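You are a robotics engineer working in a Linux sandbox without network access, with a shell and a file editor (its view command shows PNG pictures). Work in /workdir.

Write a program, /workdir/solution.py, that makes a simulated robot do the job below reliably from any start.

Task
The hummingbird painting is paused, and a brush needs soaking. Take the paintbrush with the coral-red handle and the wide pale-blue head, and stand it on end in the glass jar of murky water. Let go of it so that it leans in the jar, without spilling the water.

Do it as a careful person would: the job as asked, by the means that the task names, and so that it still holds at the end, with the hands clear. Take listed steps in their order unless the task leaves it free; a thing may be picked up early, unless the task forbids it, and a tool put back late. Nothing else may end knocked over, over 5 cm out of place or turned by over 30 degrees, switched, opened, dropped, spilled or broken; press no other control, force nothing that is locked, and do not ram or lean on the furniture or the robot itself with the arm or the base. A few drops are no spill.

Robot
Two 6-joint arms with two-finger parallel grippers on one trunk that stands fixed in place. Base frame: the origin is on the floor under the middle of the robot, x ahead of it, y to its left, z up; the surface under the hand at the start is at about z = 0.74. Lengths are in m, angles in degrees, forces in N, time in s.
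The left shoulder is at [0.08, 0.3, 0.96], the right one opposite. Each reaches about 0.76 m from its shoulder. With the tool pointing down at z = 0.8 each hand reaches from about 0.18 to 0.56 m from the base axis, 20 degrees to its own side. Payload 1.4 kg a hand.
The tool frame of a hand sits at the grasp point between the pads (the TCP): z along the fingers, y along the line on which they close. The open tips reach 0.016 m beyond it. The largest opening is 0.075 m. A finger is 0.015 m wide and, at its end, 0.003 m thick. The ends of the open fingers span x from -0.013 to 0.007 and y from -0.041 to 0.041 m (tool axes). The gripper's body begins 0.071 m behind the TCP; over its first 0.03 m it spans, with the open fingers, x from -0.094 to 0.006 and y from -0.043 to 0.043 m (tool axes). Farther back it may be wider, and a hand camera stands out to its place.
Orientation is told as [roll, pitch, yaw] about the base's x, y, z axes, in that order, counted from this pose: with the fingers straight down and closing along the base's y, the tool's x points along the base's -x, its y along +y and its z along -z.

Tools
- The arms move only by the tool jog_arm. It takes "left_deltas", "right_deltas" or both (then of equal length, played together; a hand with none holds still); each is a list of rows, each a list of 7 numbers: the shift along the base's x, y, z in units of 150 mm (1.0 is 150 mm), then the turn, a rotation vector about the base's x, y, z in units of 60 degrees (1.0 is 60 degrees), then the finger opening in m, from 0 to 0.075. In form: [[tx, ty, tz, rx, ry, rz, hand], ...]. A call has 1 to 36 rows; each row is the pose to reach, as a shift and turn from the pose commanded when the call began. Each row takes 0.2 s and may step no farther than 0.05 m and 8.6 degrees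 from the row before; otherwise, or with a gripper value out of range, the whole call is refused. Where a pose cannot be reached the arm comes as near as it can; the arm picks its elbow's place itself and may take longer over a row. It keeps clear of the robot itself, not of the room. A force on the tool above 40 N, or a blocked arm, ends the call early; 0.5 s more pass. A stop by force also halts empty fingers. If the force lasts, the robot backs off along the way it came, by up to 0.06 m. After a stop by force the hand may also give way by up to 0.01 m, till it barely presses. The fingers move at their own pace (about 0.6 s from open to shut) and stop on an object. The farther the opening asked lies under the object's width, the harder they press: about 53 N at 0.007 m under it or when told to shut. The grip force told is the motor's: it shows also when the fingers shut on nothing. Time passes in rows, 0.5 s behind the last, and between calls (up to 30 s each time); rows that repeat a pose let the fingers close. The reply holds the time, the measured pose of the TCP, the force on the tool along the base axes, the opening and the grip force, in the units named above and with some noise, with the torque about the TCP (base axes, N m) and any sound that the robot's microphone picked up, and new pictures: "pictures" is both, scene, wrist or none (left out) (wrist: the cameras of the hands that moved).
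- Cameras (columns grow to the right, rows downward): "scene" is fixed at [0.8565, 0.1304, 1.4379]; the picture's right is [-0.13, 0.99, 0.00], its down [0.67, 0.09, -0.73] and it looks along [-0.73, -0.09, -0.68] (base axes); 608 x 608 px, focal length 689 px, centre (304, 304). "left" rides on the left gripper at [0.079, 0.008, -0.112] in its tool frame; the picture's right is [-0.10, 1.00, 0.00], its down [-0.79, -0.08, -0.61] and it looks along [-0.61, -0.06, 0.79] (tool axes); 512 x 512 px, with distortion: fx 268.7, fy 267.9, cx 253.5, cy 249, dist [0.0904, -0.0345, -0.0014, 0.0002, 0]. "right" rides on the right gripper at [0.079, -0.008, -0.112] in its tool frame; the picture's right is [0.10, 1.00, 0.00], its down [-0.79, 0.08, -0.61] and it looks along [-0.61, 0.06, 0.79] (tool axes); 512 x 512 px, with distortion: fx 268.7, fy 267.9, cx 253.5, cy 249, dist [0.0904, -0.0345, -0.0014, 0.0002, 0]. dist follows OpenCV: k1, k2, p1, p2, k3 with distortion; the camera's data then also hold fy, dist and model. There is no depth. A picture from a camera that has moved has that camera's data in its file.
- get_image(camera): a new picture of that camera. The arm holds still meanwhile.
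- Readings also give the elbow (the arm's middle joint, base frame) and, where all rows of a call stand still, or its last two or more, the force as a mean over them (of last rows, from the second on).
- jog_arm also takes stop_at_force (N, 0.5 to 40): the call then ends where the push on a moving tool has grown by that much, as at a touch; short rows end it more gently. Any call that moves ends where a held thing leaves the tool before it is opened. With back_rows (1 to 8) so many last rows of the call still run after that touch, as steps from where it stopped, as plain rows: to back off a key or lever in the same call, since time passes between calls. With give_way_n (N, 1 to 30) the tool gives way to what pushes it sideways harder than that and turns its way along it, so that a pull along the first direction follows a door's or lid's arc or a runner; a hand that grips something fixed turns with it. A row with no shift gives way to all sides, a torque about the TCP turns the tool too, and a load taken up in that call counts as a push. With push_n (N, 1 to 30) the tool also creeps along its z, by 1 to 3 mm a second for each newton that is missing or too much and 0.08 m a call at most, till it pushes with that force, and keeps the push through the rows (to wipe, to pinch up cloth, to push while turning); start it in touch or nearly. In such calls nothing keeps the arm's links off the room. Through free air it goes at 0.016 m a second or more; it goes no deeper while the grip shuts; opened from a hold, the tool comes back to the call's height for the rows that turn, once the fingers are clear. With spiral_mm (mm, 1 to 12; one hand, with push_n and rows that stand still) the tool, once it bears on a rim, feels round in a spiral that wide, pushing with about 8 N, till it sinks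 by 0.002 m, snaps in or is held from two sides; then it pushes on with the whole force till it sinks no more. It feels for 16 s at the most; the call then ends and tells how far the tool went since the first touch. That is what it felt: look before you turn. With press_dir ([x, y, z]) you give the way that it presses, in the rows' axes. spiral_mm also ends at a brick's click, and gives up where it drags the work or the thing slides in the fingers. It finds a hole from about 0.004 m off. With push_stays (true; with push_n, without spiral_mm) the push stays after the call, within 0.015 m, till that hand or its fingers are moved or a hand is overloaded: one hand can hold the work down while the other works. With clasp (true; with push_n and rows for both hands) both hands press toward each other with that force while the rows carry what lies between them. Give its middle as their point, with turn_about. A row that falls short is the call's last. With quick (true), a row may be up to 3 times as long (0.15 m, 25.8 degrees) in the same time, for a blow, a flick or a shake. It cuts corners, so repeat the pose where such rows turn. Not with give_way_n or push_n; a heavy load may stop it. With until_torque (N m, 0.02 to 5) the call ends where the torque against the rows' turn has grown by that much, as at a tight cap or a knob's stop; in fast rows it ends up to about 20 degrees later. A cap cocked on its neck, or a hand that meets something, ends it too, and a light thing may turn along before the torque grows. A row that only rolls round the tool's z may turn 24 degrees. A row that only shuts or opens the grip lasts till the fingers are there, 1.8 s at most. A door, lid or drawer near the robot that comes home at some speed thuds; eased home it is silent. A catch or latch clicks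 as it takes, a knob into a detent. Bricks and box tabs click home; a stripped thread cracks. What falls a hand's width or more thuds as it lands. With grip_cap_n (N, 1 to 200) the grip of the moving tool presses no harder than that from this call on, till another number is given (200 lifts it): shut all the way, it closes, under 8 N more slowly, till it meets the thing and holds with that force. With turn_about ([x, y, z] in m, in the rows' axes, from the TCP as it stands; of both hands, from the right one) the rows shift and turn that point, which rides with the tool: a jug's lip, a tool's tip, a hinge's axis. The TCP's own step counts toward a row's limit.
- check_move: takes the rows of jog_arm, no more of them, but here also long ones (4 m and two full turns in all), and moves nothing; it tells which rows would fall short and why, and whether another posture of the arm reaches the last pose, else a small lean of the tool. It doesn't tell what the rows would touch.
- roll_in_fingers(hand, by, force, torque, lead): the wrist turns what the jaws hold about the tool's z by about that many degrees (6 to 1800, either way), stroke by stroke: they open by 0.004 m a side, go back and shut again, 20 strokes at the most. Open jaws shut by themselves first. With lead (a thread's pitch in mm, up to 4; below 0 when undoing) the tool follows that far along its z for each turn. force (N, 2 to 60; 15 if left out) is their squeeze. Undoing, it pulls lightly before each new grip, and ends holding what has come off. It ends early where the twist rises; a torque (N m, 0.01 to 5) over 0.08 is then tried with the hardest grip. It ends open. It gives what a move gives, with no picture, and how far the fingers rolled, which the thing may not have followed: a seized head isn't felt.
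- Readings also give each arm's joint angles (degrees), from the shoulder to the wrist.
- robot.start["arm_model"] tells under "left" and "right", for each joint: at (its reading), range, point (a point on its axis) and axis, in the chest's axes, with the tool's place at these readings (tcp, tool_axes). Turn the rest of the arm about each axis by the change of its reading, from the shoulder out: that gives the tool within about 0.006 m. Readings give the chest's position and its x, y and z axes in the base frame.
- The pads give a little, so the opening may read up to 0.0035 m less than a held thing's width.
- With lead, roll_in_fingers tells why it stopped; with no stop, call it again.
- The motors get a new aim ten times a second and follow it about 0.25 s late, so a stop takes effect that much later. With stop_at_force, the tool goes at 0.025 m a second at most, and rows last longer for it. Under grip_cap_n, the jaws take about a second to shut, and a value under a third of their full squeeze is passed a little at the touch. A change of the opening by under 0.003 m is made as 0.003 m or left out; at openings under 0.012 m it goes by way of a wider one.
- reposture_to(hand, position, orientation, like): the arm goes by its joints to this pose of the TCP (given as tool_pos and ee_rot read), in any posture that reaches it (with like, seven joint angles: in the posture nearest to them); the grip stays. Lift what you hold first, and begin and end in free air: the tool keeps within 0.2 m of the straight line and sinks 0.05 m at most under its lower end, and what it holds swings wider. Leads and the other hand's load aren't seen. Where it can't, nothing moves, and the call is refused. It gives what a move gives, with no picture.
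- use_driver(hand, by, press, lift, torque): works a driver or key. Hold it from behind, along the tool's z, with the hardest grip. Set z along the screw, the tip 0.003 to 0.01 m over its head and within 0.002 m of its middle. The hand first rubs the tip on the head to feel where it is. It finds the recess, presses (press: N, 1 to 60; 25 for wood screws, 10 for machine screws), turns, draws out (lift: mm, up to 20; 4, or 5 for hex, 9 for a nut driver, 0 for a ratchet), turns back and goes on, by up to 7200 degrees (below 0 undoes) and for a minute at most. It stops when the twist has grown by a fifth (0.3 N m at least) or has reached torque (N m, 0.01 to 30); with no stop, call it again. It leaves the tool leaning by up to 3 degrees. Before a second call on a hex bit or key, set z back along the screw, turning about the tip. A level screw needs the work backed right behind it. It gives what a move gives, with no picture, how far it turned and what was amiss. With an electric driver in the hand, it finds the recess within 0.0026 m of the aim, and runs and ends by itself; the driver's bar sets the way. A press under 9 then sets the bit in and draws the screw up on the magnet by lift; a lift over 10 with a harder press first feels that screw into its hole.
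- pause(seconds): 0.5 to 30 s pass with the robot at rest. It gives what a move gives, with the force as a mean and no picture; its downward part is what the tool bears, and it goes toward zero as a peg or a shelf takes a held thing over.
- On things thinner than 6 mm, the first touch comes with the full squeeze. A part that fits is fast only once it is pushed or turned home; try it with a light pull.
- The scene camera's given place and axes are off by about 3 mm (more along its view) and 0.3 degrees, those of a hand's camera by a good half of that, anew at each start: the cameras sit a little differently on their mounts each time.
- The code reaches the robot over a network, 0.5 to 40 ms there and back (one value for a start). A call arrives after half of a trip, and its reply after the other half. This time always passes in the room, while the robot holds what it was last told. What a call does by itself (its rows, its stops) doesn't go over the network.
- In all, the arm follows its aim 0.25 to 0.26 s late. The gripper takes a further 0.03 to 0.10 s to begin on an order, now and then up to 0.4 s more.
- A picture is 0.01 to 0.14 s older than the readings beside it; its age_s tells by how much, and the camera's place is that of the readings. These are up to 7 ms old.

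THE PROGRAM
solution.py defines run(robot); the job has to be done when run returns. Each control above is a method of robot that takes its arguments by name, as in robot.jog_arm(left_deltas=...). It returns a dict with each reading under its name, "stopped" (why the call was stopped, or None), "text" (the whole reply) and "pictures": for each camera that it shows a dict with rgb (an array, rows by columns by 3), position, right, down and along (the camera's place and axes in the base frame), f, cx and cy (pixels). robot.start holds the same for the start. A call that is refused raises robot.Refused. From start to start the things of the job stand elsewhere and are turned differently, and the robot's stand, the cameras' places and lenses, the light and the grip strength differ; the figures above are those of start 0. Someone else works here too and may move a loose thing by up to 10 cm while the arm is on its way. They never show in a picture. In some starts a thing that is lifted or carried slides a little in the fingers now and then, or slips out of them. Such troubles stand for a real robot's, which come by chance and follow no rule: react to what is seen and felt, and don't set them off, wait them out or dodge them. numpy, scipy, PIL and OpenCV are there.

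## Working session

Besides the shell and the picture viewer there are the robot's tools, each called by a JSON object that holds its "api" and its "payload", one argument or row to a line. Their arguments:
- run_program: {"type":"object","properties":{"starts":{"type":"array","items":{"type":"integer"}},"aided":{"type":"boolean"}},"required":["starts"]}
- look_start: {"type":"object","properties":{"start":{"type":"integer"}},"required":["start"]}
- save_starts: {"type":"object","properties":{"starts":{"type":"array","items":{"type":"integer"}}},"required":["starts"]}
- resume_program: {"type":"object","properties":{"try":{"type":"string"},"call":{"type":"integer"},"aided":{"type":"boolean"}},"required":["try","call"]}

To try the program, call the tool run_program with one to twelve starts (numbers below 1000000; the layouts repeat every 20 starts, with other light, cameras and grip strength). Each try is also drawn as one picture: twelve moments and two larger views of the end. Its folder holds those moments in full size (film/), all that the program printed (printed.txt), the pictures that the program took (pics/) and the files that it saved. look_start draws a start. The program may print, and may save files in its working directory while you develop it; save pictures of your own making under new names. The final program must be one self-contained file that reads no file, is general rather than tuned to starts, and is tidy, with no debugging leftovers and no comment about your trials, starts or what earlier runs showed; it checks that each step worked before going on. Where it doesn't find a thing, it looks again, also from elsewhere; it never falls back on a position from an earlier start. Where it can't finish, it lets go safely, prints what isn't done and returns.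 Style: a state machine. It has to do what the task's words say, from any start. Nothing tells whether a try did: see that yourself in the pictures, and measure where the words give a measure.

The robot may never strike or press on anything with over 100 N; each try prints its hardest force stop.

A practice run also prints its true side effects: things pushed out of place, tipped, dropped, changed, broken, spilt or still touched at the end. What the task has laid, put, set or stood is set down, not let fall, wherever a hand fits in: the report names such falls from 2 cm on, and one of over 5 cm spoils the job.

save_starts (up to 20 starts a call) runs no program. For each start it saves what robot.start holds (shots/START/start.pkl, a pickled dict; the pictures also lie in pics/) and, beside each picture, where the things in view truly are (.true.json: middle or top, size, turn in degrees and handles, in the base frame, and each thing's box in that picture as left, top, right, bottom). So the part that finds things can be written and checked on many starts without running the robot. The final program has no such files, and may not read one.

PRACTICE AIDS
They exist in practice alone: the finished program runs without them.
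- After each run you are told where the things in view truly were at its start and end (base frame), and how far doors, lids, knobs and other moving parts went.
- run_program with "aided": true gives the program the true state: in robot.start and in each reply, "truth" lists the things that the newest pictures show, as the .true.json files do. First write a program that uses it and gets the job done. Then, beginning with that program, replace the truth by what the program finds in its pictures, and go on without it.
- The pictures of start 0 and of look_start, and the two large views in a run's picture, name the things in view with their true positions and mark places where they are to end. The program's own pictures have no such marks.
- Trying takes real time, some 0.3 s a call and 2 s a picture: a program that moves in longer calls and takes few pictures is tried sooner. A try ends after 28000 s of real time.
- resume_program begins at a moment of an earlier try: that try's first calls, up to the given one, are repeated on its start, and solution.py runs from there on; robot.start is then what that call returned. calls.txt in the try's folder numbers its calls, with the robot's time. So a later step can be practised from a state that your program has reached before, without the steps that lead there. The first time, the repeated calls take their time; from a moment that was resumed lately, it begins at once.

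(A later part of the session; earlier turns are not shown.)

View /tmp/m_scene_0.png

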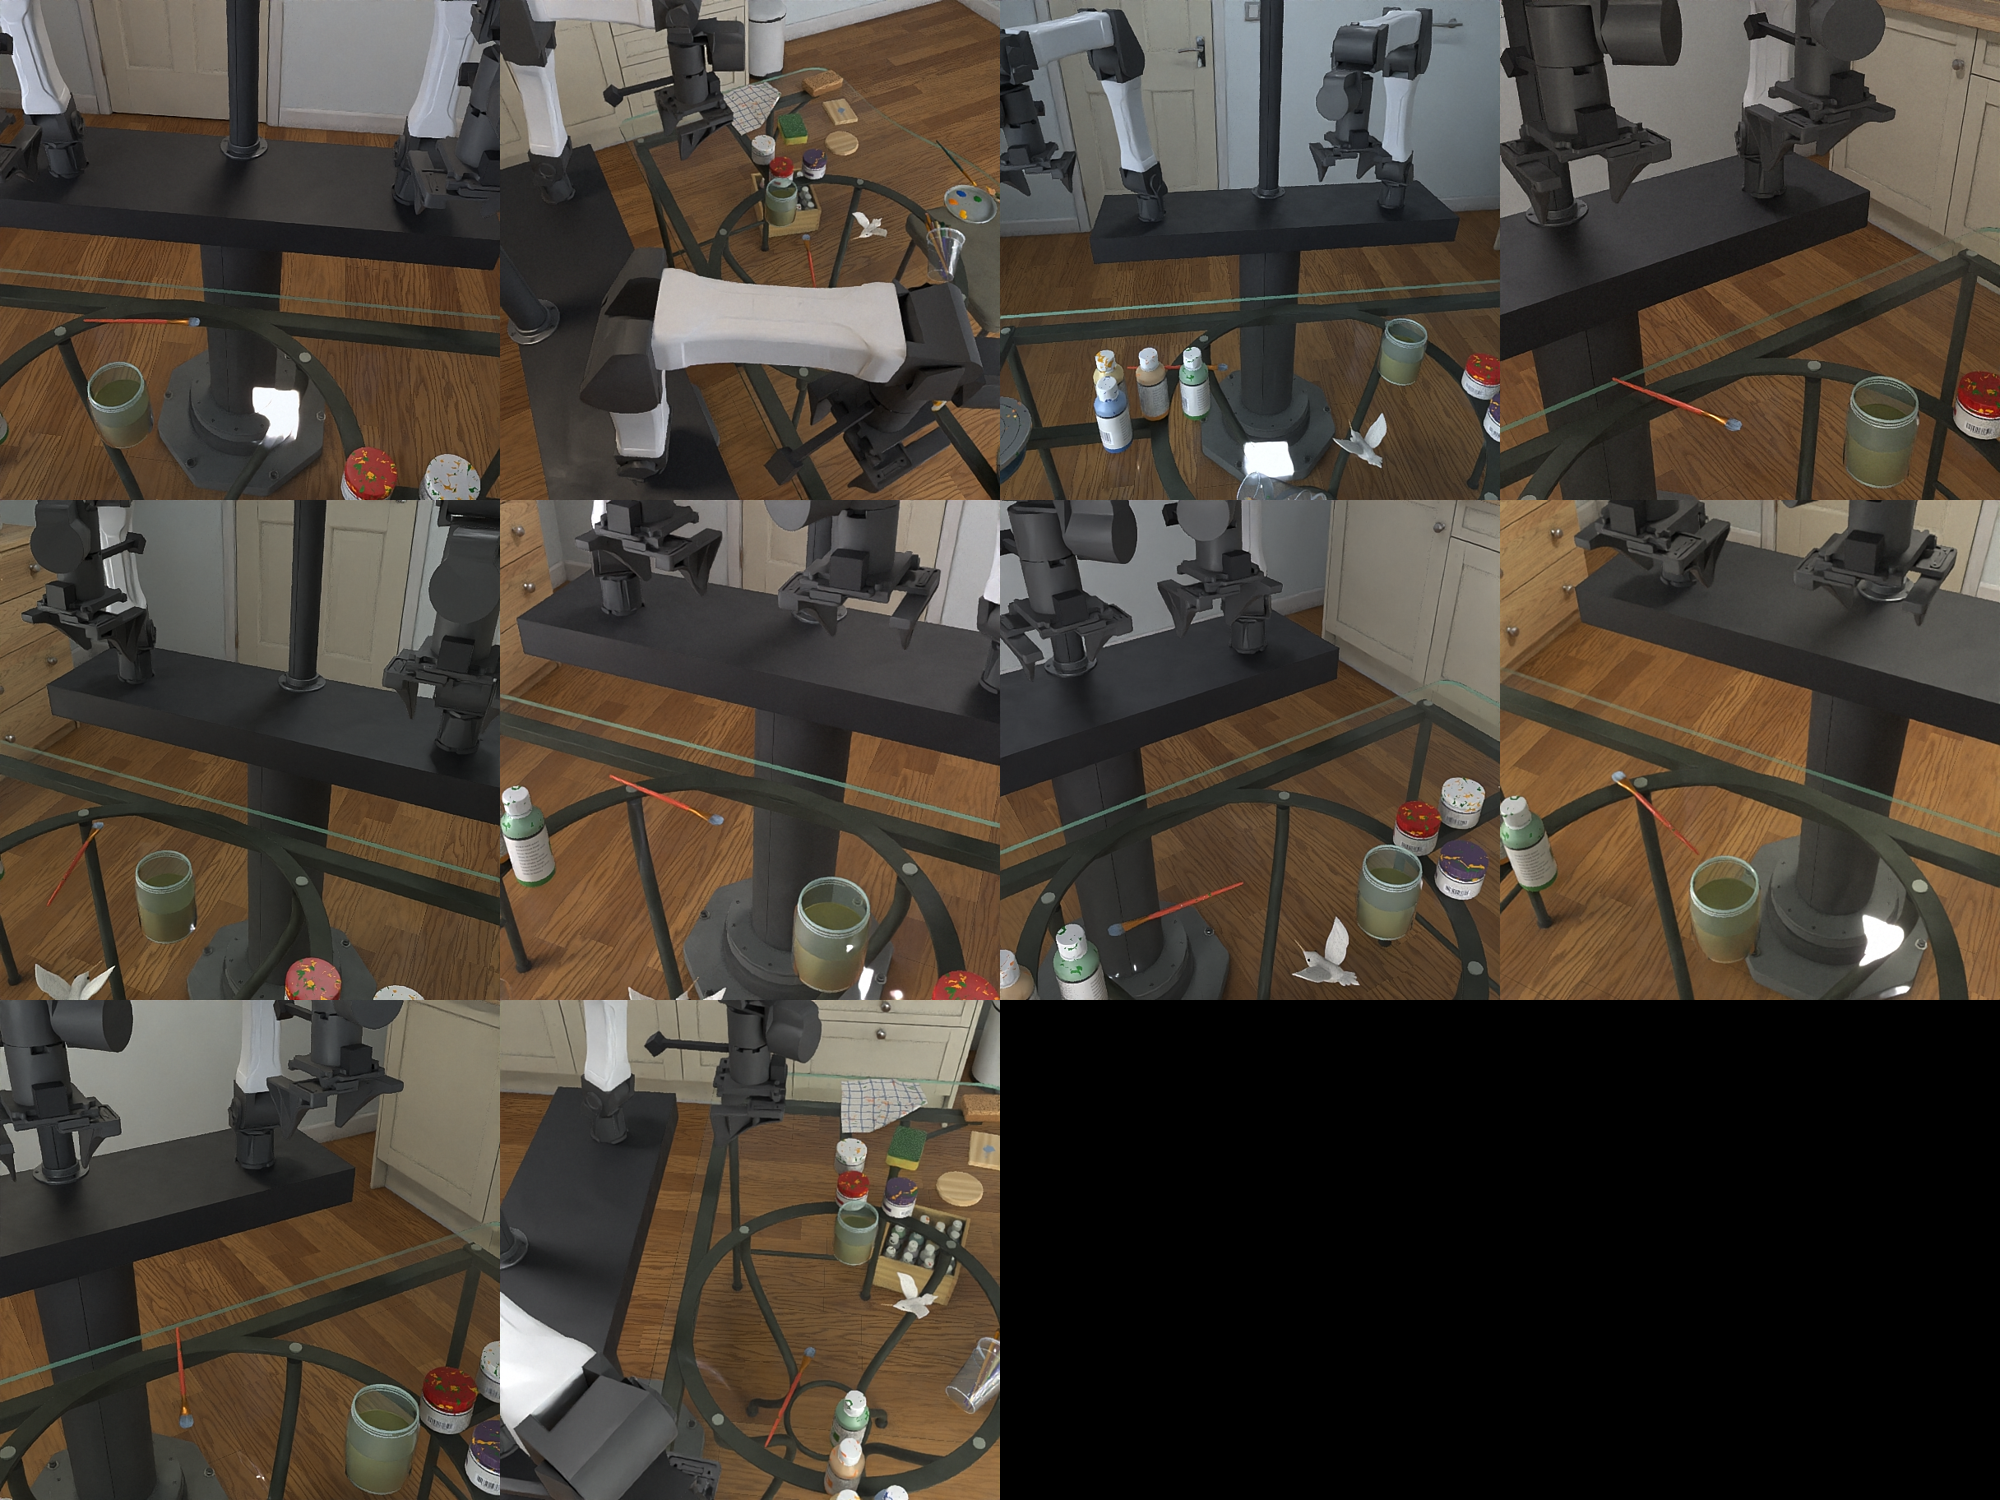

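View /tmp/m_scene_1.png

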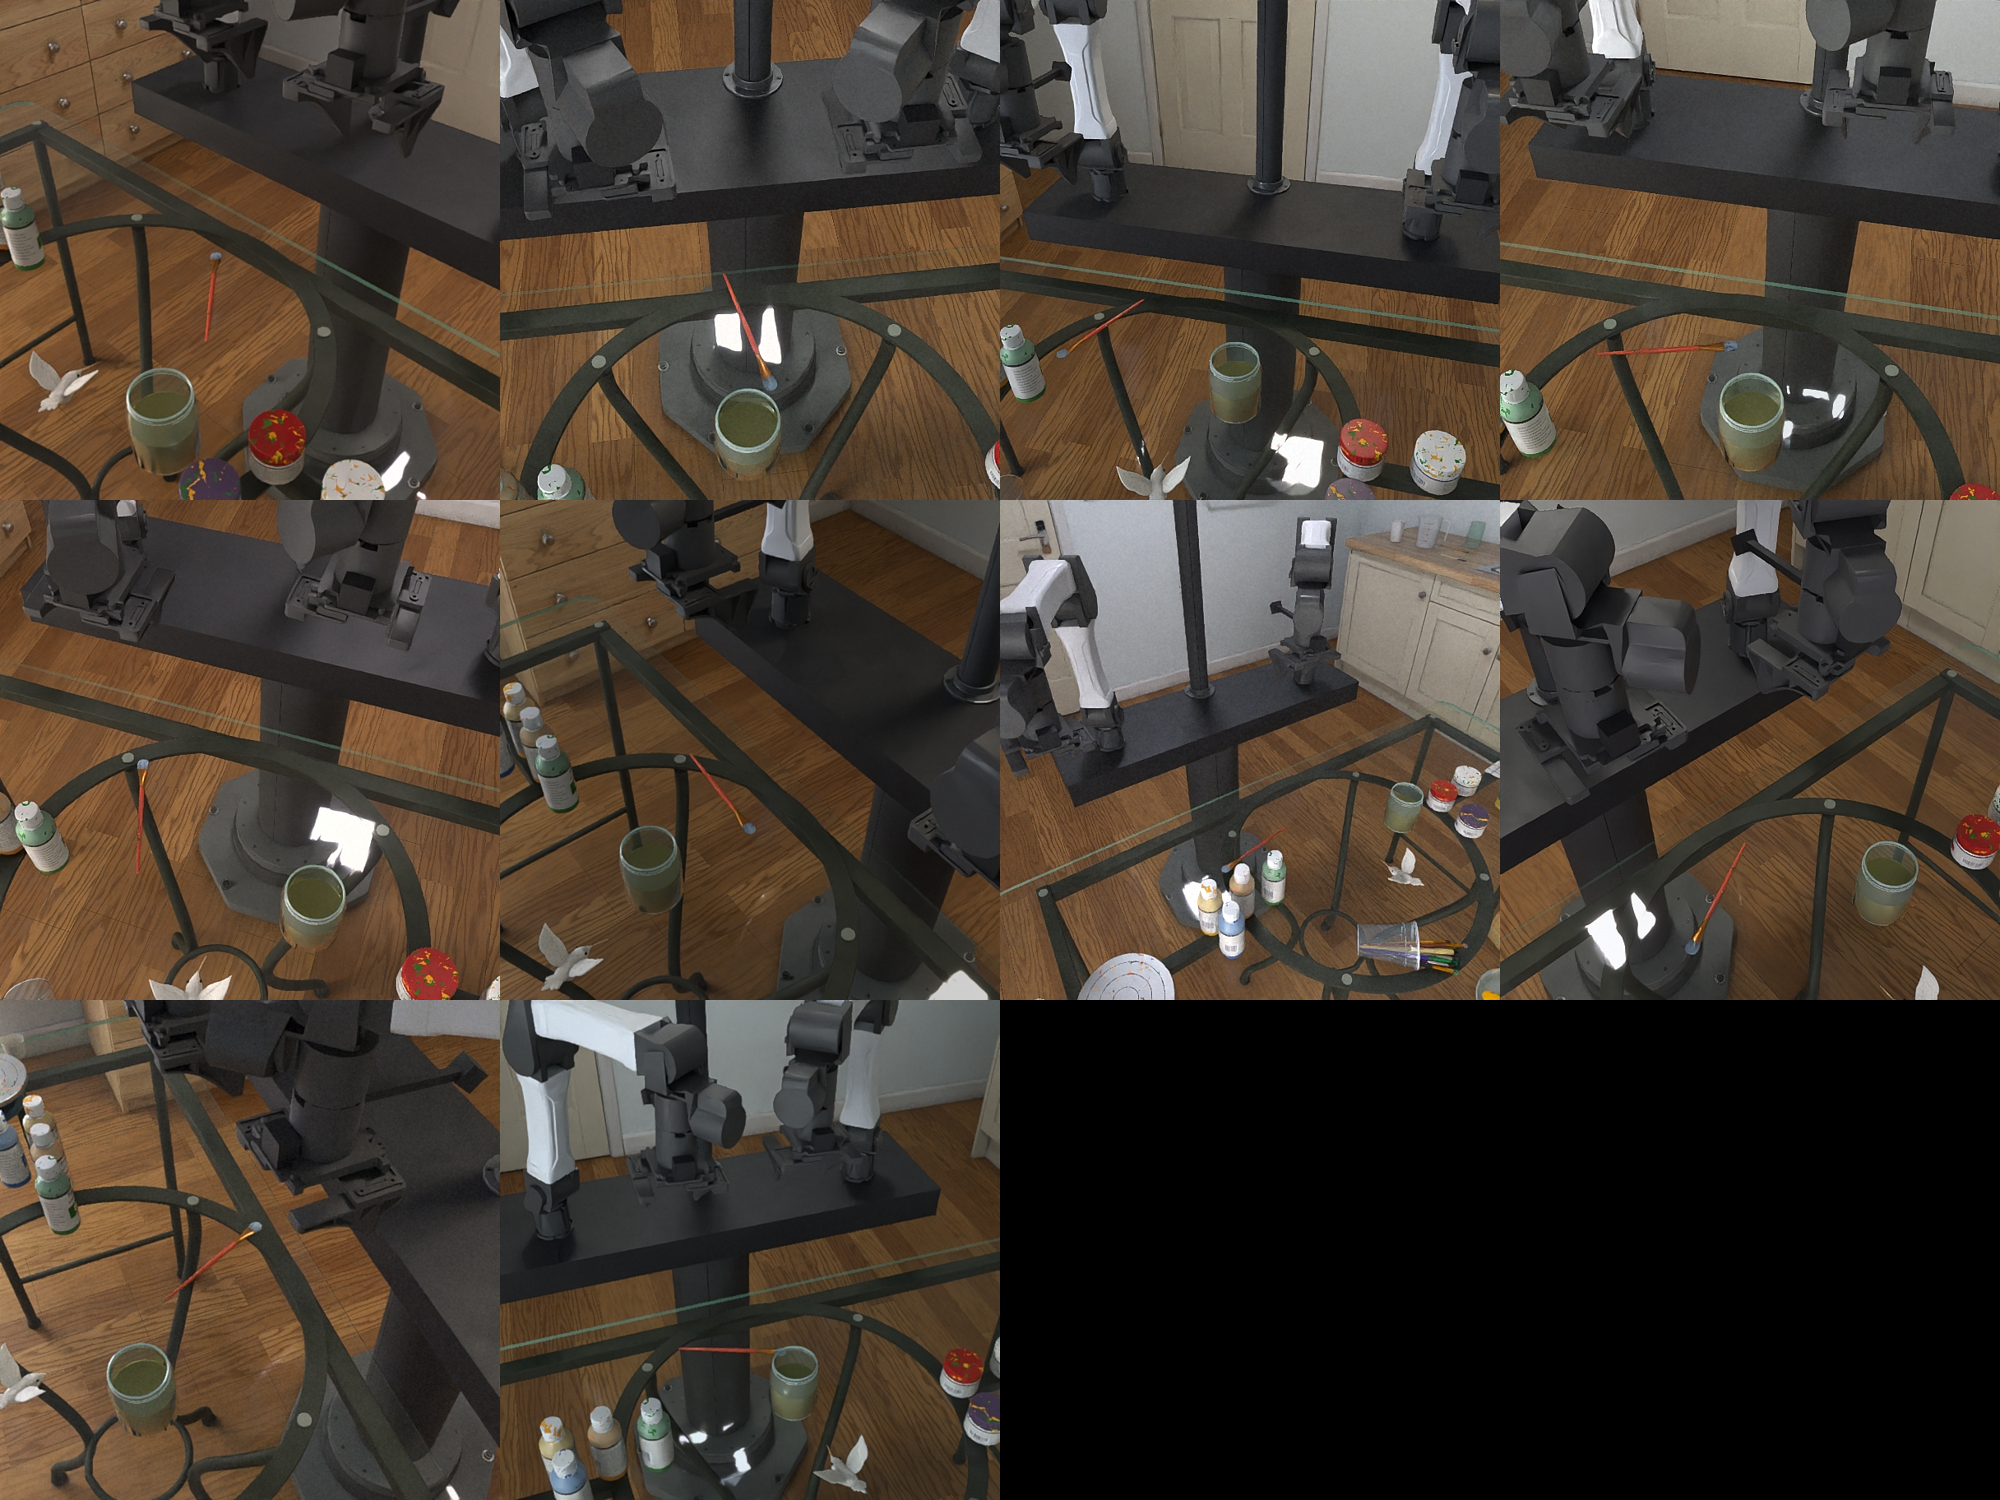

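```bash
cd /workdir; python3 - <<'E'
import pickle,json,numpy as np
from PIL import Image
M=Image.new('RGB',(1600,1280))
for s in range(20):
    d=pickle.load(open(f'shots/{s}/start.pkl','rb'))
    im=Image.fromarray(d['pictures']['right']['rgb']).crop((56,0,512,365)).resize((400,256*320//256*1)).resize((400,256))
    M.paste(im,(s%4*400,s//4*256))
M.save('/tmp/a.png')
M=Image.new('RGB',(1600,800))
for i,s in enumerate([3,5,8,11]):
    d=pickle.load(open(f'shots/{s}/start.pkl','rb'))
    t={th['name']:th for th in json.load(open(f'shots/{s}/pics/000_scene.true.json'))['things']}
    for k,n in enumerate(['wide paintbrush','water jar']):
        b=t[n]['box']; cx,cy=(b[0]+b[2])//2,(b[1]+b[3])//2
        M.paste(Image.fromarray(d['pictures']['scene']['rgb']).crop((cx-90,cy-90,cx+90,cy+90)).resize((400,400),Image.LANCZOS),(i*400,k*400))
M.save('/tmp/b.png')
E
```

```text
(no output)
```

View /tmp/a.png

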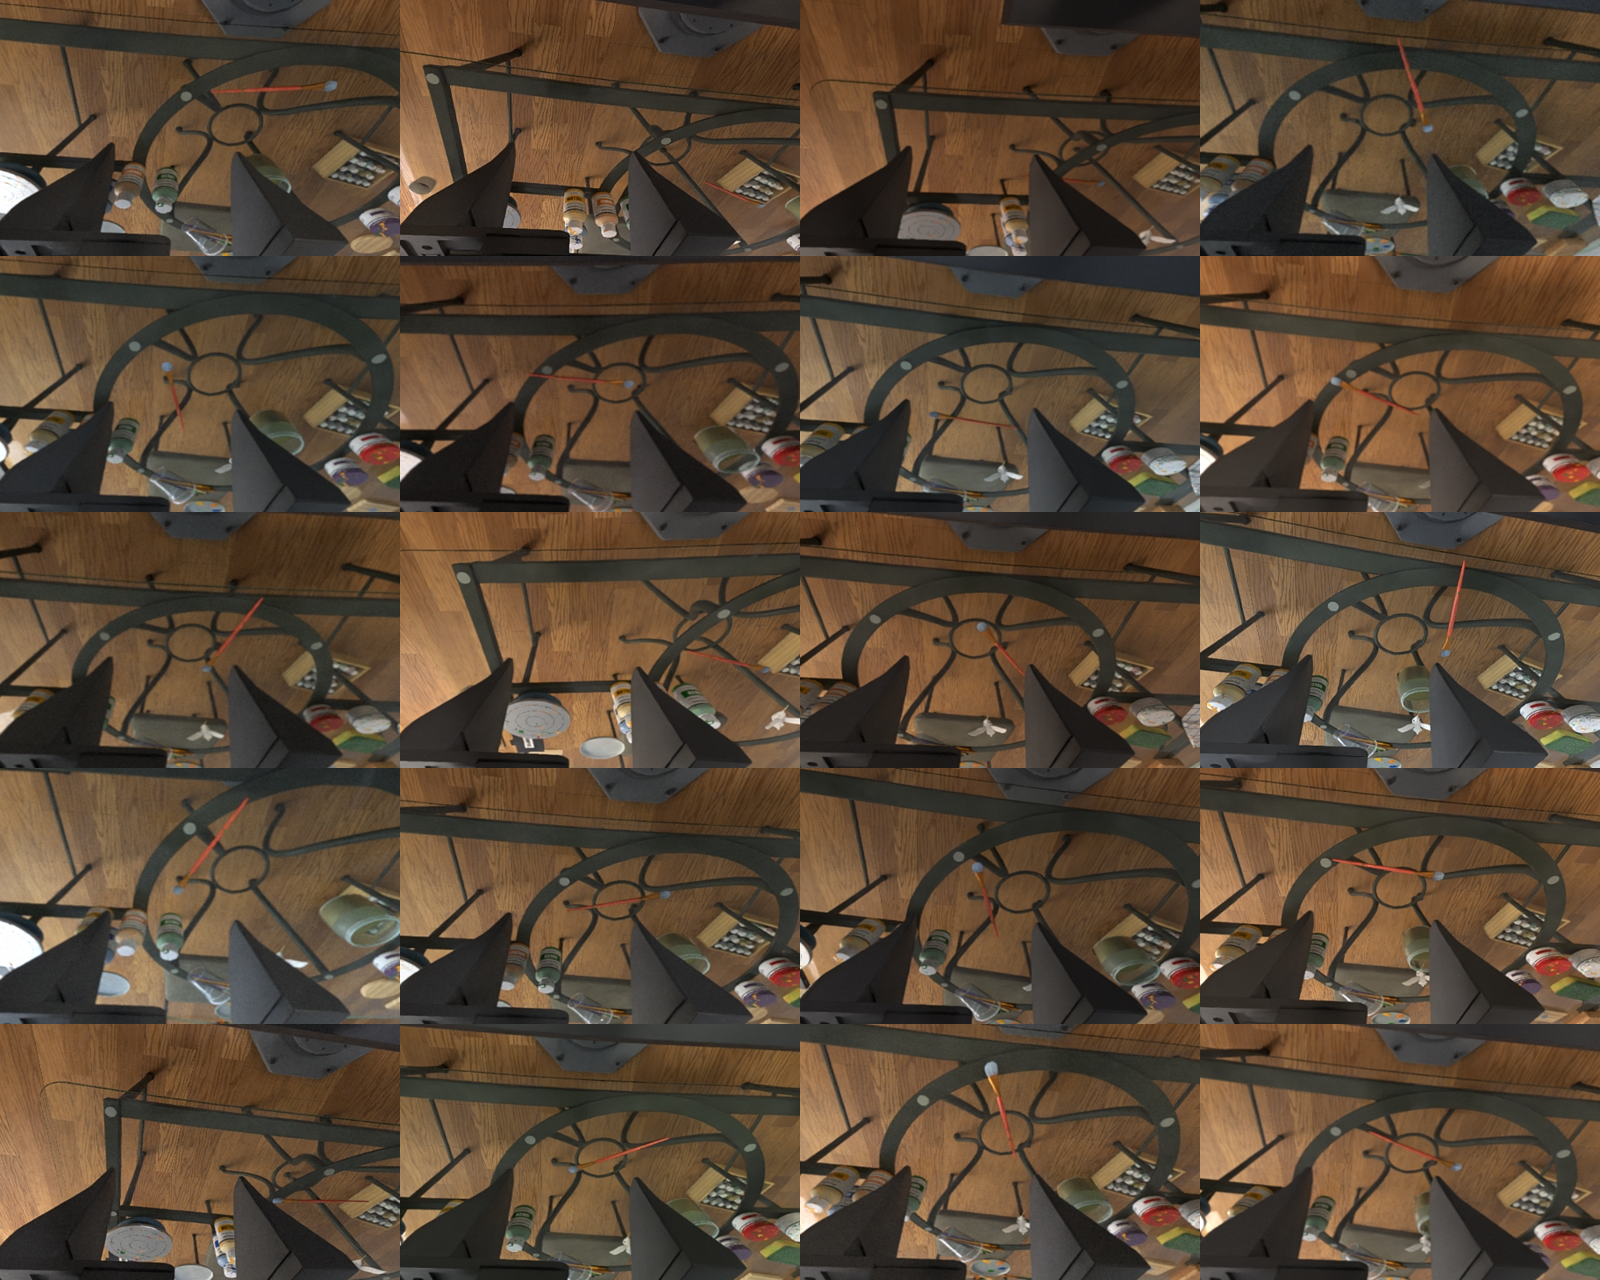

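View /tmp/b.png

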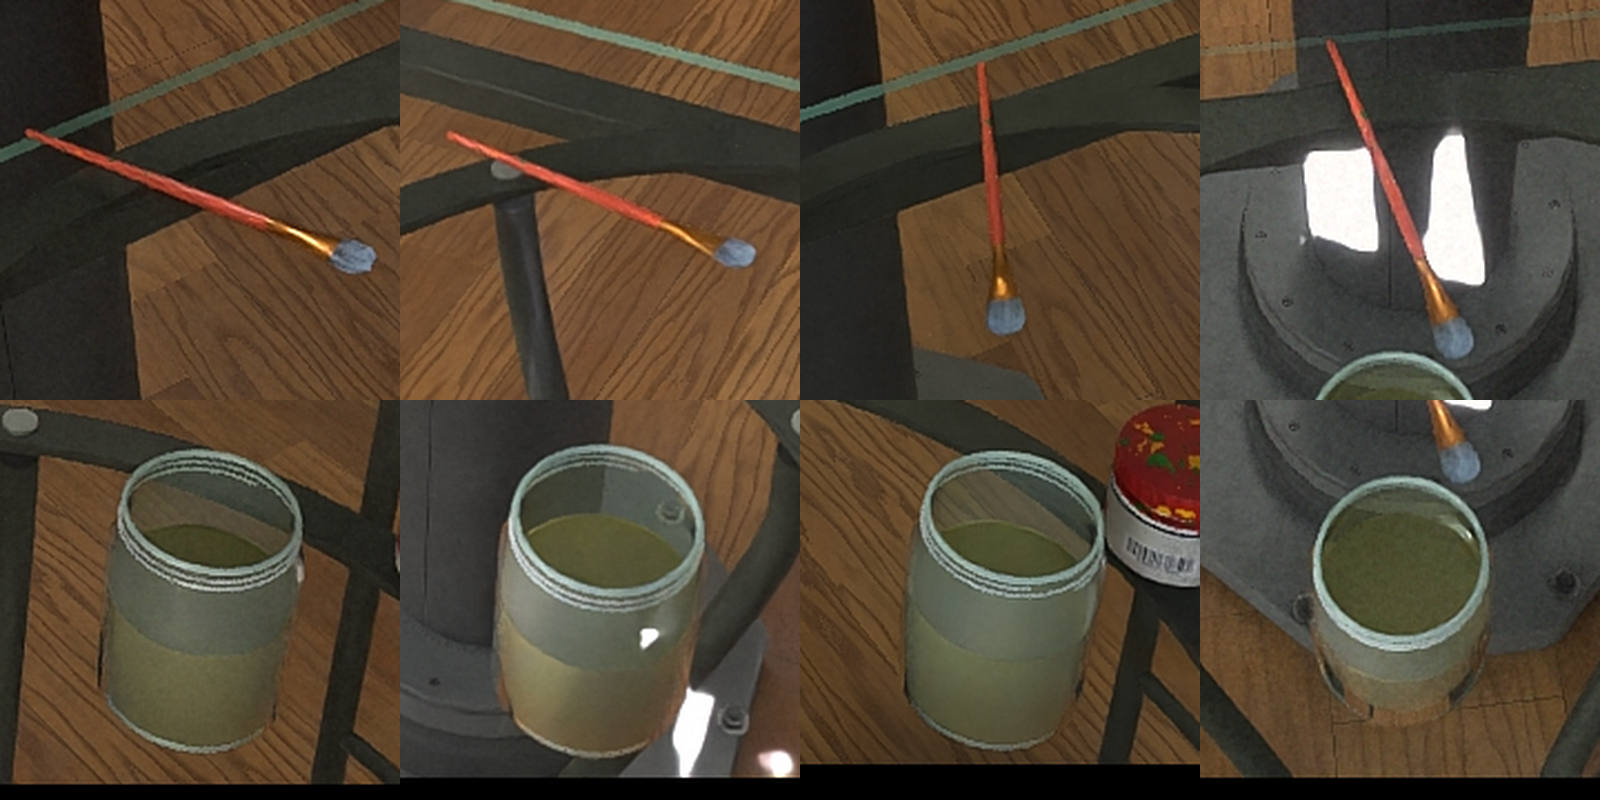

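```bash
cd /workdir; python3 - <<'E'
import pickle,json,numpy as np
for s in range(20):
    t={}
    for c in ['scene','left','right']:
        for th in json.load(open(f'shots/{s}/pics/000_{c}.true.json'))['things']:
            if th['name'] in('bottle cap','pot lid'): continue
            t.setdefault(th['name'],th)
    b=t['wide paintbrush']; j=t['water jar']
    c=np.array(b['centre'][:2]); u=np.array([np.cos(np.radians(b['yaw'])),np.sin(np.radians(b['yaw']))])
    out=[]
    for n,th in t.items():
        if n=='wide paintbrush': continue
        p=np.array(th['centre'][:2]); a=np.clip((p-c)@u,-.09,.09); db=np.linalg.norm(p-c-a*u); dj=np.linalg.norm(p-np.array(j['centre'][:2]))
        if db<0.16 or 0<dj<0.16: out.append(f"{n.replace('bottle of ','B').replace(' paint','').replace('pot of ','P')}{th['centre'][:2]} b{db:.2f} j{dj:.2f}")
    print(s,'; '.join(out))
    if s in (1,5,16):
        for n,th in t.items(): print('      ',n,th['centre'],th.get('size'),th.get('foot_top_z'))
E
```

```text
0 
1 water jar[0.516, 0.122] b0.09 j0.00; Pred[0.575, 0.23] b0.19 j0.12
       wide paintbrush [0.507, -0.043, 0.744] [0.183, 0.016, 0.007] [0.739, 0.748]
       water jar [0.516, 0.122, 0.787] [0.076, 0.076, 0.095] [0.74, 0.835]
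       bottle of yellow paint [0.555, -0.395, 0.801] [0.046, 0.046, 0.123] [0.74, 0.863]
       bottle of orange paint [0.558, -0.33, 0.801] [0.046, 0.046, 0.123] [0.74, 0.863]
       pot of red paint [0.575, 0.23, 0.765] [0.06, 0.06, 0.05] [0.74, 0.79]
       bottle of green paint [0.565, -0.263, 0.801] [0.046, 0.046, 0.123] [0.74, 0.863]
       bottle of blue paint [0.612, -0.385, 0.801] [0.046, 0.046, 0.123] [0.74, 0.863]
       pot of white paint [0.572, 0.325, 0.765] [0.06, 0.06, 0.05] [0.74, 0.79]
       turntable plate [0.62, -0.58, 0.787] None None
2 Byellow[0.555, -0.345] b0.10 j0.50; Borange[0.558, -0.28] b0.10 j0.44; Bblue[0.612, -0.335] b0.16 j0.50
3 Pred[0.525, 0.28] b0.28 j0.14
4 Bgreen[0.515, -0.263] b0.11 j0.28
5 Pred[0.525, 0.33] b0.37 j0.14
       wide paintbrush [0.34, -0.085, 0.744] [0.183, 0.016, 0.007] [0.739, 0.748]
       water jar [0.5, 0.192, 0.787] [0.076, 0.076, 0.095] [0.74, 0.835]
       bottle of green paint [0.515, -0.163, 0.801] [0.046, 0.046, 0.123] [0.74, 0.863]
       bottle of orange paint [0.508, -0.23, 0.801] [0.046, 0.046, 0.123] [0.74, 0.863]
       pot of red paint [0.525, 0.33, 0.765] [0.06, 0.06, 0.05] [0.74, 0.79]
       bottle of yellow paint [0.505, -0.295, 0.801] [0.046, 0.046, 0.123] [0.74, 0.863]
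       bottle of blue paint [0.562, -0.285, 0.801] [0.046, 0.046, 0.123] [0.74, 0.863]
       bare clay hummingbird [0.623, 0.08, 0.764] [0.097, 0.093, 0.048] [0.74, 0.788]
       pot of white paint [0.522, 0.425, 0.765] [0.06, 0.06, 0.05] [0.74, 0.79]
       pot of purple paint [0.615, 0.32, 0.765] [0.06, 0.06, 0.05] [0.74, 0.79]
6 Bgreen[0.515, -0.213] b0.10 j0.37; Borange[0.508, -0.28] b0.15 j0.44; Pred[0.525, 0.28] b0.26 j0.15
7 water jar[0.536, 0.021] b0.11 j0.00; Bgreen[0.565, -0.213] b0.16 j0.24
8 Pred[0.575, 0.28] b0.31 j0.12; Ppurple[0.665, 0.27] b0.35 j0.13
9 Byellow[0.505, -0.345] b0.15 j0.50; Borange[0.508, -0.28] b0.12 j0.43; Pred[0.525, 0.28] b0.35 j0.13; Bgreen[0.515, -0.213] b0.10 j0.37
10 Pred[0.525, 0.23] b0.20 j0.12; Ppurple[0.615, 0.22] b0.24 j0.09
11 water jar[0.465, -0.068] b0.08 j0.00
12 Bgreen[0.465, -0.263] b0.07 j0.31; Borange[0.458, -0.33] b0.10 j0.38; Byellow[0.455, -0.395] b0.15 j0.44
13 water jar[0.518, -0.016] b0.14 j0.00; Bgreen[0.565, -0.263] b0.13 j0.25; Borange[0.558, -0.33] b0.16 j0.32
14 Bgreen[0.515, -0.213] b0.11 j0.35; Pred[0.525, 0.28] b0.38 j0.15
15 water jar[0.488, -0.052] b0.16 j0.00
16 Byellow[0.555, -0.295] b0.12 j0.50; Borange[0.558, -0.23] b0.10 j0.43
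       wide paintbrush [0.448, -0.129, 0.744] [0.183, 0.016, 0.007] [0.739, 0.748]
       water jar [0.562, 0.202, 0.787] [0.076, 0.076, 0.095] [0.74, 0.835]
       bottle of yellow paint [0.555, -0.295, 0.801] [0.046, 0.046, 0.123] [0.74, 0.863]
       turntable plate [0.62, -0.48, 0.787] None None
       bottle of orange paint [0.558, -0.23, 0.801] [0.046, 0.046, 0.123] [0.74, 0.863]
       bottle of blue paint [0.612, -0.285, 0.801] [0.046, 0.046, 0.123] [0.74, 0.863]
       painting turntable [0.62, -0.48, 0.76] [0.116, 0.116, 0.04] [0.74, 0.78]
17 Bgreen[0.515, -0.163] b0.16 j0.33; bare clay hummingbird[0.623, 0.08] b0.28 j0.16
18 water jar[0.493, 0.062] b0.16 j0.00; bare clay hummingbird[0.623, -0.02] b0.21 j0.15
19 water jar[0.477, 0.011] b0.11 j0.00
```

```bash
mkdir -p /workdir/dev; cd /workdir; cat > dev/camerr.py <<'E'
import pickle,json,numpy as np,cv2
from scipy.optimize import least_squares
from scipy.spatial.transform import Rotation as Rot
def proj(pic,P,dr=np.zeros(3),dp=np.zeros(3)):
    R=np.array([pic['right'],pic['down'],pic['along']])@Rot.from_rotvec(dr).as_matrix().T
    q=(P-pic['position']-dp)@R.T; x=q[:,:2]/q[:,2:]
    if 'dist' in pic:
        k1,k2,p1,p2,k3=pic['dist']; r2=(x**2).sum(1,keepdims=True); x=x*(1+k1*r2+k2*r2**2)
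    return x*[pic['f'],pic.get('fy',pic['f'])]+[pic['cx'],pic['cy']]
def corners(th):
    s=np.array(th['size'])/2; R=Rot.from_euler('z',th['yaw'],degrees=True).as_matrix()
    return np.array([[a,b,c] for a in(-1,1) for b in(-1,1) for c in(-1,1)])*s@R.T+th['centre']
for s in range(20):
    d=pickle.load(open(f'shots/{s}/start.pkl','rb'))
    line=f'{s:2d} '
    for c in ['scene','left','right']:
        pic=d['pictures'][c]; n=pic['rgb'].shape[0]
        T=[t for t in json.load(open(f'shots/{s}/pics/000_{c}.true.json'))['things'] if 'box' in t and 'size' in t and min(t['box'])>1 and max(t['box'])<n-2]
        def res(x):
            r=[]
            for t in T:
                uv=proj(pic,corners(t),x[:3]); bb=np.r_[uv.min(0),uv.max(0)]-t['box']
                r+= [(bb[0]+bb[2])/2,(bb[1]+bb[3])/2]
            return np.r_[r,x*3]
        o=least_squares(res,np.zeros(3),loss='soft_l1')
        line+=f'| {c} n={len(T):2d} rot={np.degrees(o.x).round(1)} med={np.median(abs(o.fun)):.1f} '
    print(line)
E
python3 dev/camerr.py
```

```text
 0 | scene n= 2 rot=[-1.2 -0.3 -1.2] med=0.1 | left n= 6 rot=[-1.1 -4.2  4.4] med=0.8 | right n= 7 rot=[-1.7  0.2 -1.4] med=1.6 
 1 | scene n= 8 rot=[-0.6 -0.8  0.7] med=0.4 | left n= 5 rot=[ 1.4 -0.1  1.1] med=0.3 | right n= 8 rot=[1.2 0.9 2.2] med=0.8 
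 2 | scene n= 9 rot=[-0.1 -0.2 -0.3] med=0.7 | left n= 6 rot=[1.7 0.1 1.6] med=0.3 | right n= 6 rot=[ 2.9  1.  -0.2] med=1.6 
 3 | scene n= 2 rot=[-0.4  0.4 -0.6] med=0.1 | left n= 9 rot=[ 1.3 -0.6 -1.3] med=2.1 | right n=13 rot=[ 1.2 -3.   0.8] med=2.7 
 4 | scene n= 2 rot=[-0.1 -0.  -0.1] med=0.0 | left n= 7 rot=[-1.  -3.7 -0.1] med=0.5 | right n=11 rot=[-3.1 -0.6 -1.2] med=2.1 
 5 | scene n= 3 rot=[ 0.3  0.1 -0.4] med=0.3 | left n=11 rot=[ 2.8 -0.3 -2.7] med=1.7 | right n= 8 rot=[-0.2  0.4 -5.8] med=1.1 
 6 | scene n= 5 rot=[ 0.   0.  -0.3] med=0.3 | left n= 7 rot=[-1.8 -1.9  0.5] med=0.7 | right n= 7 rot=[ 0.4 -1.   2.5] med=2.0 
 7 | scene n= 2 rot=[ 0.2 -0.2 -0.1] med=0.2 | left n= 7 rot=[ 3.3  0.8 -0.9] med=3.3 | right n= 5 rot=[-2.8 -0.3  0.5] med=1.4 
 8 | scene n= 4 rot=[ 0.2 -0.3 -0.2] med=0.5 | left n= 8 rot=[ 0.2 -2.3 -0.7] med=0.8 | right n= 6 rot=[-0.2 -1.5 -1.4] med=2.0 
 9 | scene n=10 rot=[-0.3  0.2 -0.2] med=1.0 | left n= 7 rot=[-0.5 -0.7 -0.1] med=0.3 | right n= 9 rot=[ 3.2 -1.  -4.3] med=2.0 
10 | scene n= 4 rot=[0.5 0.8 1. ] med=0.4 | left n= 7 rot=[-0.1 -2.4  1.3] med=1.4 | right n= 7 rot=[ 1.5 -0.3 -0.6] med=2.3 
11 | scene n= 2 rot=[ 0.7 -0.1  1.3] med=0.0 | left n= 8 rot=[ 1.3 -0.1  0.4] med=2.7 | right n=10 rot=[-1.4 -2.1  4.9] med=3.2 
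12 | scene n= 6 rot=[0.1 0.1 0. ] med=0.9 | left n= 7 rot=[-0.3  0.5 -2.8] med=0.5 | right n= 7 rot=[-2.2 -2.1  0.2] med=1.2 
13 | scene n= 2 rot=[0.9 0.1 0.6] med=0.1 | left n= 8 rot=[ 0.1 -1.5  1.7] med=2.5 | right n= 6 rot=[ 0.2  1.3 -1.7] med=0.8 
14 | scene n= 4 rot=[-0.1 -0.2  0.3] med=0.6 | left n=12 rot=[-2.9 -1.6 -2.1] med=2.8 | right n= 7 rot=[-5.9  1.9  2.4] med=2.5 
15 | scene n= 8 rot=[-0.  -0.6 -0.3] med=1.0 | left n= 7 rot=[ 0.3 -1.5 -0.4] med=0.7 | right n=12 rot=[-0.  -1.9  1.2] med=3.8 
16 | scene n= 9 rot=[-0.3 -0.1 -0.4] med=0.3 | left n= 5 rot=[-2.5 -0.8 -0.9] med=2.5 | right n= 6 rot=[-1.7 -1.3  4.5] med=0.9 
17 | scene n= 2 rot=[ 0.2  0.2 -0. ] med=0.0 | left n= 9 rot=[0.4 2.4 4.3] med=2.0 | right n=10 rot=[ 0.4  1.2 -1.5] med=1.6 
18 | scene n= 8 rot=[ 0.  -0.2 -0.2] med=0.5 | left n= 8 rot=[-3.  -1.   1.9] med=1.7 | right n=11 rot=[-2.1 -2.7  1.6] med=1.6 
19 | scene n=11 rot=[-0.4  0.1  0.4] med=0.6 | left n=10 rot=[-1.1 -1.6 -2.8] med=2.2 | right n= 8 rot=[-4.8 -0.8  1.2] med=2.3 
```

```bash
cd /workdir; cat > dev/kin.py <<'E'
import numpy as np, json, pickle
from scipy.spatial.transform import Rotation as Rot
UP=np.array([0,0,1.])
def ik(side,p,R):
    """returns q (deg: az,sh,el,pitch,swing,roll), margin"""
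    B=np.array([0.06,0.3*side,0.96])
    W=p-R@np.array([0.044,0,0.1663])
    a1=np.arctan2(W[1]-B[1],W[0]-B[0]); e=np.array([np.cos(a1),np.sin(a1),0]); n=np.cross(UP,e)
    z=R[:,2]; a6=np.arcsin(np.clip(z@n,-1,1)); phi=np.arctan2(z@e,z[2])%(2*np.pi)
    d=np.sin(phi)*e+np.cos(phi)*UP
    y0=n*np.cos(a6)-d*np.sin(a6); x0=np.cross(y0,z)
    a7=np.arctan2(-R[:,1]@x0,R[:,1]@y0)
    P=W-0.074*d-B-0.02*e; r,h=P@e,P[2]; L=np.hypot(r,h); l1,l2=0.264,0.2523
    c=(L*L-l1*l1-l2*l2)/(2*l1*l2)
    if c>1: return None,-(L-l1-l2)*1000
    b=np.arccos(c); a2=np.arctan2(r,h)-np.arctan2(l2*np.sin(b),l1+l2*np.cos(b)); a4=b+np.radians(13.77)
    q=np.degrees([a1,a2,a4,phi-a2-a4,a6,a7])
    m=min(118-q[1],q[1]+88,175-q[2],(l1+l2-L)*1000/2,88-abs(q[3]),88-abs(q[4]),118-abs(q[5]))
    return q,m
def frame(u,zhint,s,alpha):
    """tool frame in which the brush direction u is (s cos a,0,sin a); zhint picks the roll"""
    w=zhint-(zhint@u)*u; w/=np.linalg.norm(w); a=np.radians(alpha)
    z=np.sin(a)*u+np.cos(a)*w; x=s*(np.cos(a)*u-np.sin(a)*w)
    return np.array([x,np.cross(z,x),z]).T
def truth(s):
    t={}
    for c in ['scene','left','right']:
        for th in json.load(open(f'/workdir/shots/{s}/pics/000_{c}.true.json'))['things']:
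            t.setdefault(th['name'],th)
    return t
if __name__=='__main__':
    d=pickle.load(open('/workdir/shots/1/start.pkl','rb'))
    for h,sd in(('left',1),('right',-1)):
        R=Rot.from_euler('xyz',d[h+'_ee_rot'],degrees=True).as_matrix()@np.diag([-1,1,-1.])
        print(ik(sd,np.array(d[h+'_tool_pos']),R),d[h+'_joint angles'])
    for s in range(20):
        t=truth(s); b=t['wide paintbrush']; j=np.array(t['water jar']['centre'])
        u=np.array([np.cos(np.radians(b['yaw'])),np.sin(np.radians(b['yaw'])),0]); g=np.array(b['centre'])-0.033*u+[0,0,0.012]
        line=f"{s:2d} yaw{b['yaw']:5.0f} "
        for sd in(1,-1):
            for sg in(1,-1):
                line+=f"|{'L' if sd>0 else 'R'}{'+' if sg>0 else '-'} "
                for al in(0,25):
                    q,m=ik(sd,g,frame(u,-UP,sg,al))
                    best=-999
                    for az in np.radians(np.arange(0,360,15)):
                        f=np.array([np.cos(az),np.sin(az),0]); be=np.radians(20); v=-UP*np.cos(be)-f*np.sin(be)
                        R=frame(v,f,sg,al); tip=j*[1,1,0]+[0,0,0.75]-0.018*f
                        mm=min(ik(sd,tip-k*v,R)[1] for k in(0.125,0.24))
                        best=max(best,mm)
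                    line+=f"{m:4.0f}/{best:4.0f}{'*' if min(m,best)>3 else ' '}"
        print(line)
E
python3 dev/kin.py
```

```text
(array([-27.5397    ,  10.63249335,  82.26633226,  87.01630916,
         0.26981064, -27.53984925]), np.float64(0.983690842880037)) [27.6, 10.6, 0.0, 82.3, 87.0, 90.3, 27.5]
(array([-28.26453754,   5.82603594,  88.54736291,  85.42529085,
        -0.7996713 , -28.16733869]), np.float64(2.5747091538757303)) [-28.3, 5.9, 0.0, 88.4, 85.5, 90.8, -28.2]
 0 yaw   97 |L+  -16/  45 -108/  -6 |L-  -39/  -3  -33/  -4 |R+   12/  48*  25/  44*|R-   49/  18*  38/  17*
 1 yaw   68 |L+  -54/  47  -97/  33 |L-  -26/   6  -61/  12 |R+  -18/  20  -14/ -53 |R-    5/  -9   46/ -19 
 2 yaw   84 |L+ -202/  49 -280/  36 |L- -136/  18 -217/  17 |R+   25/   9*  35/ -76 |R-   43/ -17   33/ -34 
 3 yaw   28 |L+   30/  46*  41/  41*|L-   39/  15*  28/  14*|R+  -32/  20  -27/ -53 |R-   51/ -20   46/ -17 
 4 yaw -165 |L+ -101/  51 -154/  25 |L-  -62/   8 -110/  15 |R+   30/  52* -36/  17 |R-  -58/  -0  -59/  10 
 5 yaw   83 |L+    0/  45  -79/  49 |L-  -18/  18  -14/  21 |R+   -6/   2    3/ -89 |R-   56/ -22   45/ -33 
 6 yaw  -97 |L+   -1/  48    4/   0 |L-   -0/  -4   29/  -1 |R+   15/ -38  -42/-130 |R-  -10/ -41  -19/ -54 
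 7 yaw -113 |L+   -5/  52   12/   5*|L-  -42/   2    1/  -1 |R+   41/  43*  -4/ -10 |R-  -17/   3  -27/  -7 
 8 yaw  -19 |L+  -34/  51  -30/   4 |L-   47/   1   53/  -1 |R+   14/ -44   23/-135 |R-   41/ -34   45/ -58 
 9 yaw   70 |L+  -90/  49 -152/  33 |L-  -42/  18 -101/  17 |R+   -5/   6    3/ -80 |R-   49/ -20   59/ -33 
10 yaw -140 |L+   36/  49*  19/   1 |L-   23/   6*  13/   1 |R+   12/ -20  -72/-111 |R-  -60/ -30  -61/ -43 
11 yaw   14 |L+   17/  52*  26/   7*|L-   44/  10*  42/   2 |R+  -23/  49  -15/  43 |R-   56/  18*  41/  21*
12 yaw  -27 |L+  -20/  44  -17/  54 |L-  -48/  18   17/  17*|R+   -2/  51   14/  30*|R-   40/  18*  24/  15*
13 yaw  106 |L+ -106/  51 -198/   3 |L-  -24/   4 -123/   1 |R+   32/  53*  43/  11*|R-   37/  12*  26/   1 
14 yaw -158 |L+  -50/  45  -96/  45 |L-  -19/  13  -58/  13 |R+   33/  25* -30/ -44 |R-  -58/ -19  -59/ -17 
15 yaw   85 |L+  -41/  51 -125/   4 |L-  -26/   2  -56/   1 |R+    5/  52*  18/  31*|R-   51/  18*  37/  15*
16 yaw  -82 |L+  -23/  51  -21/  23 |L-  -52/   8   17/  13*|R+   41/ -44   18/-136 |R-   14/ -43    2/ -62 
17 yaw  -63 |L+  -41/  46  -38/  49 |L-   47/  18*  52/  21*|R+   41/  12*  14/ -69 |R-    9/ -18   -2/ -27 
18 yaw -156 |L+    8/  51* -21/  31 |L-   19/  18*   5/  17*|R+   48/  47*   7/  -1 |R-  -52/   2  -55/  -7 
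19 yaw   70 |L+   20/  50* -25/  25 |L-   -2/   7  -12/  14 |R+  -27/  51  -21/  19 |R-   52/   1   47/  10*
```

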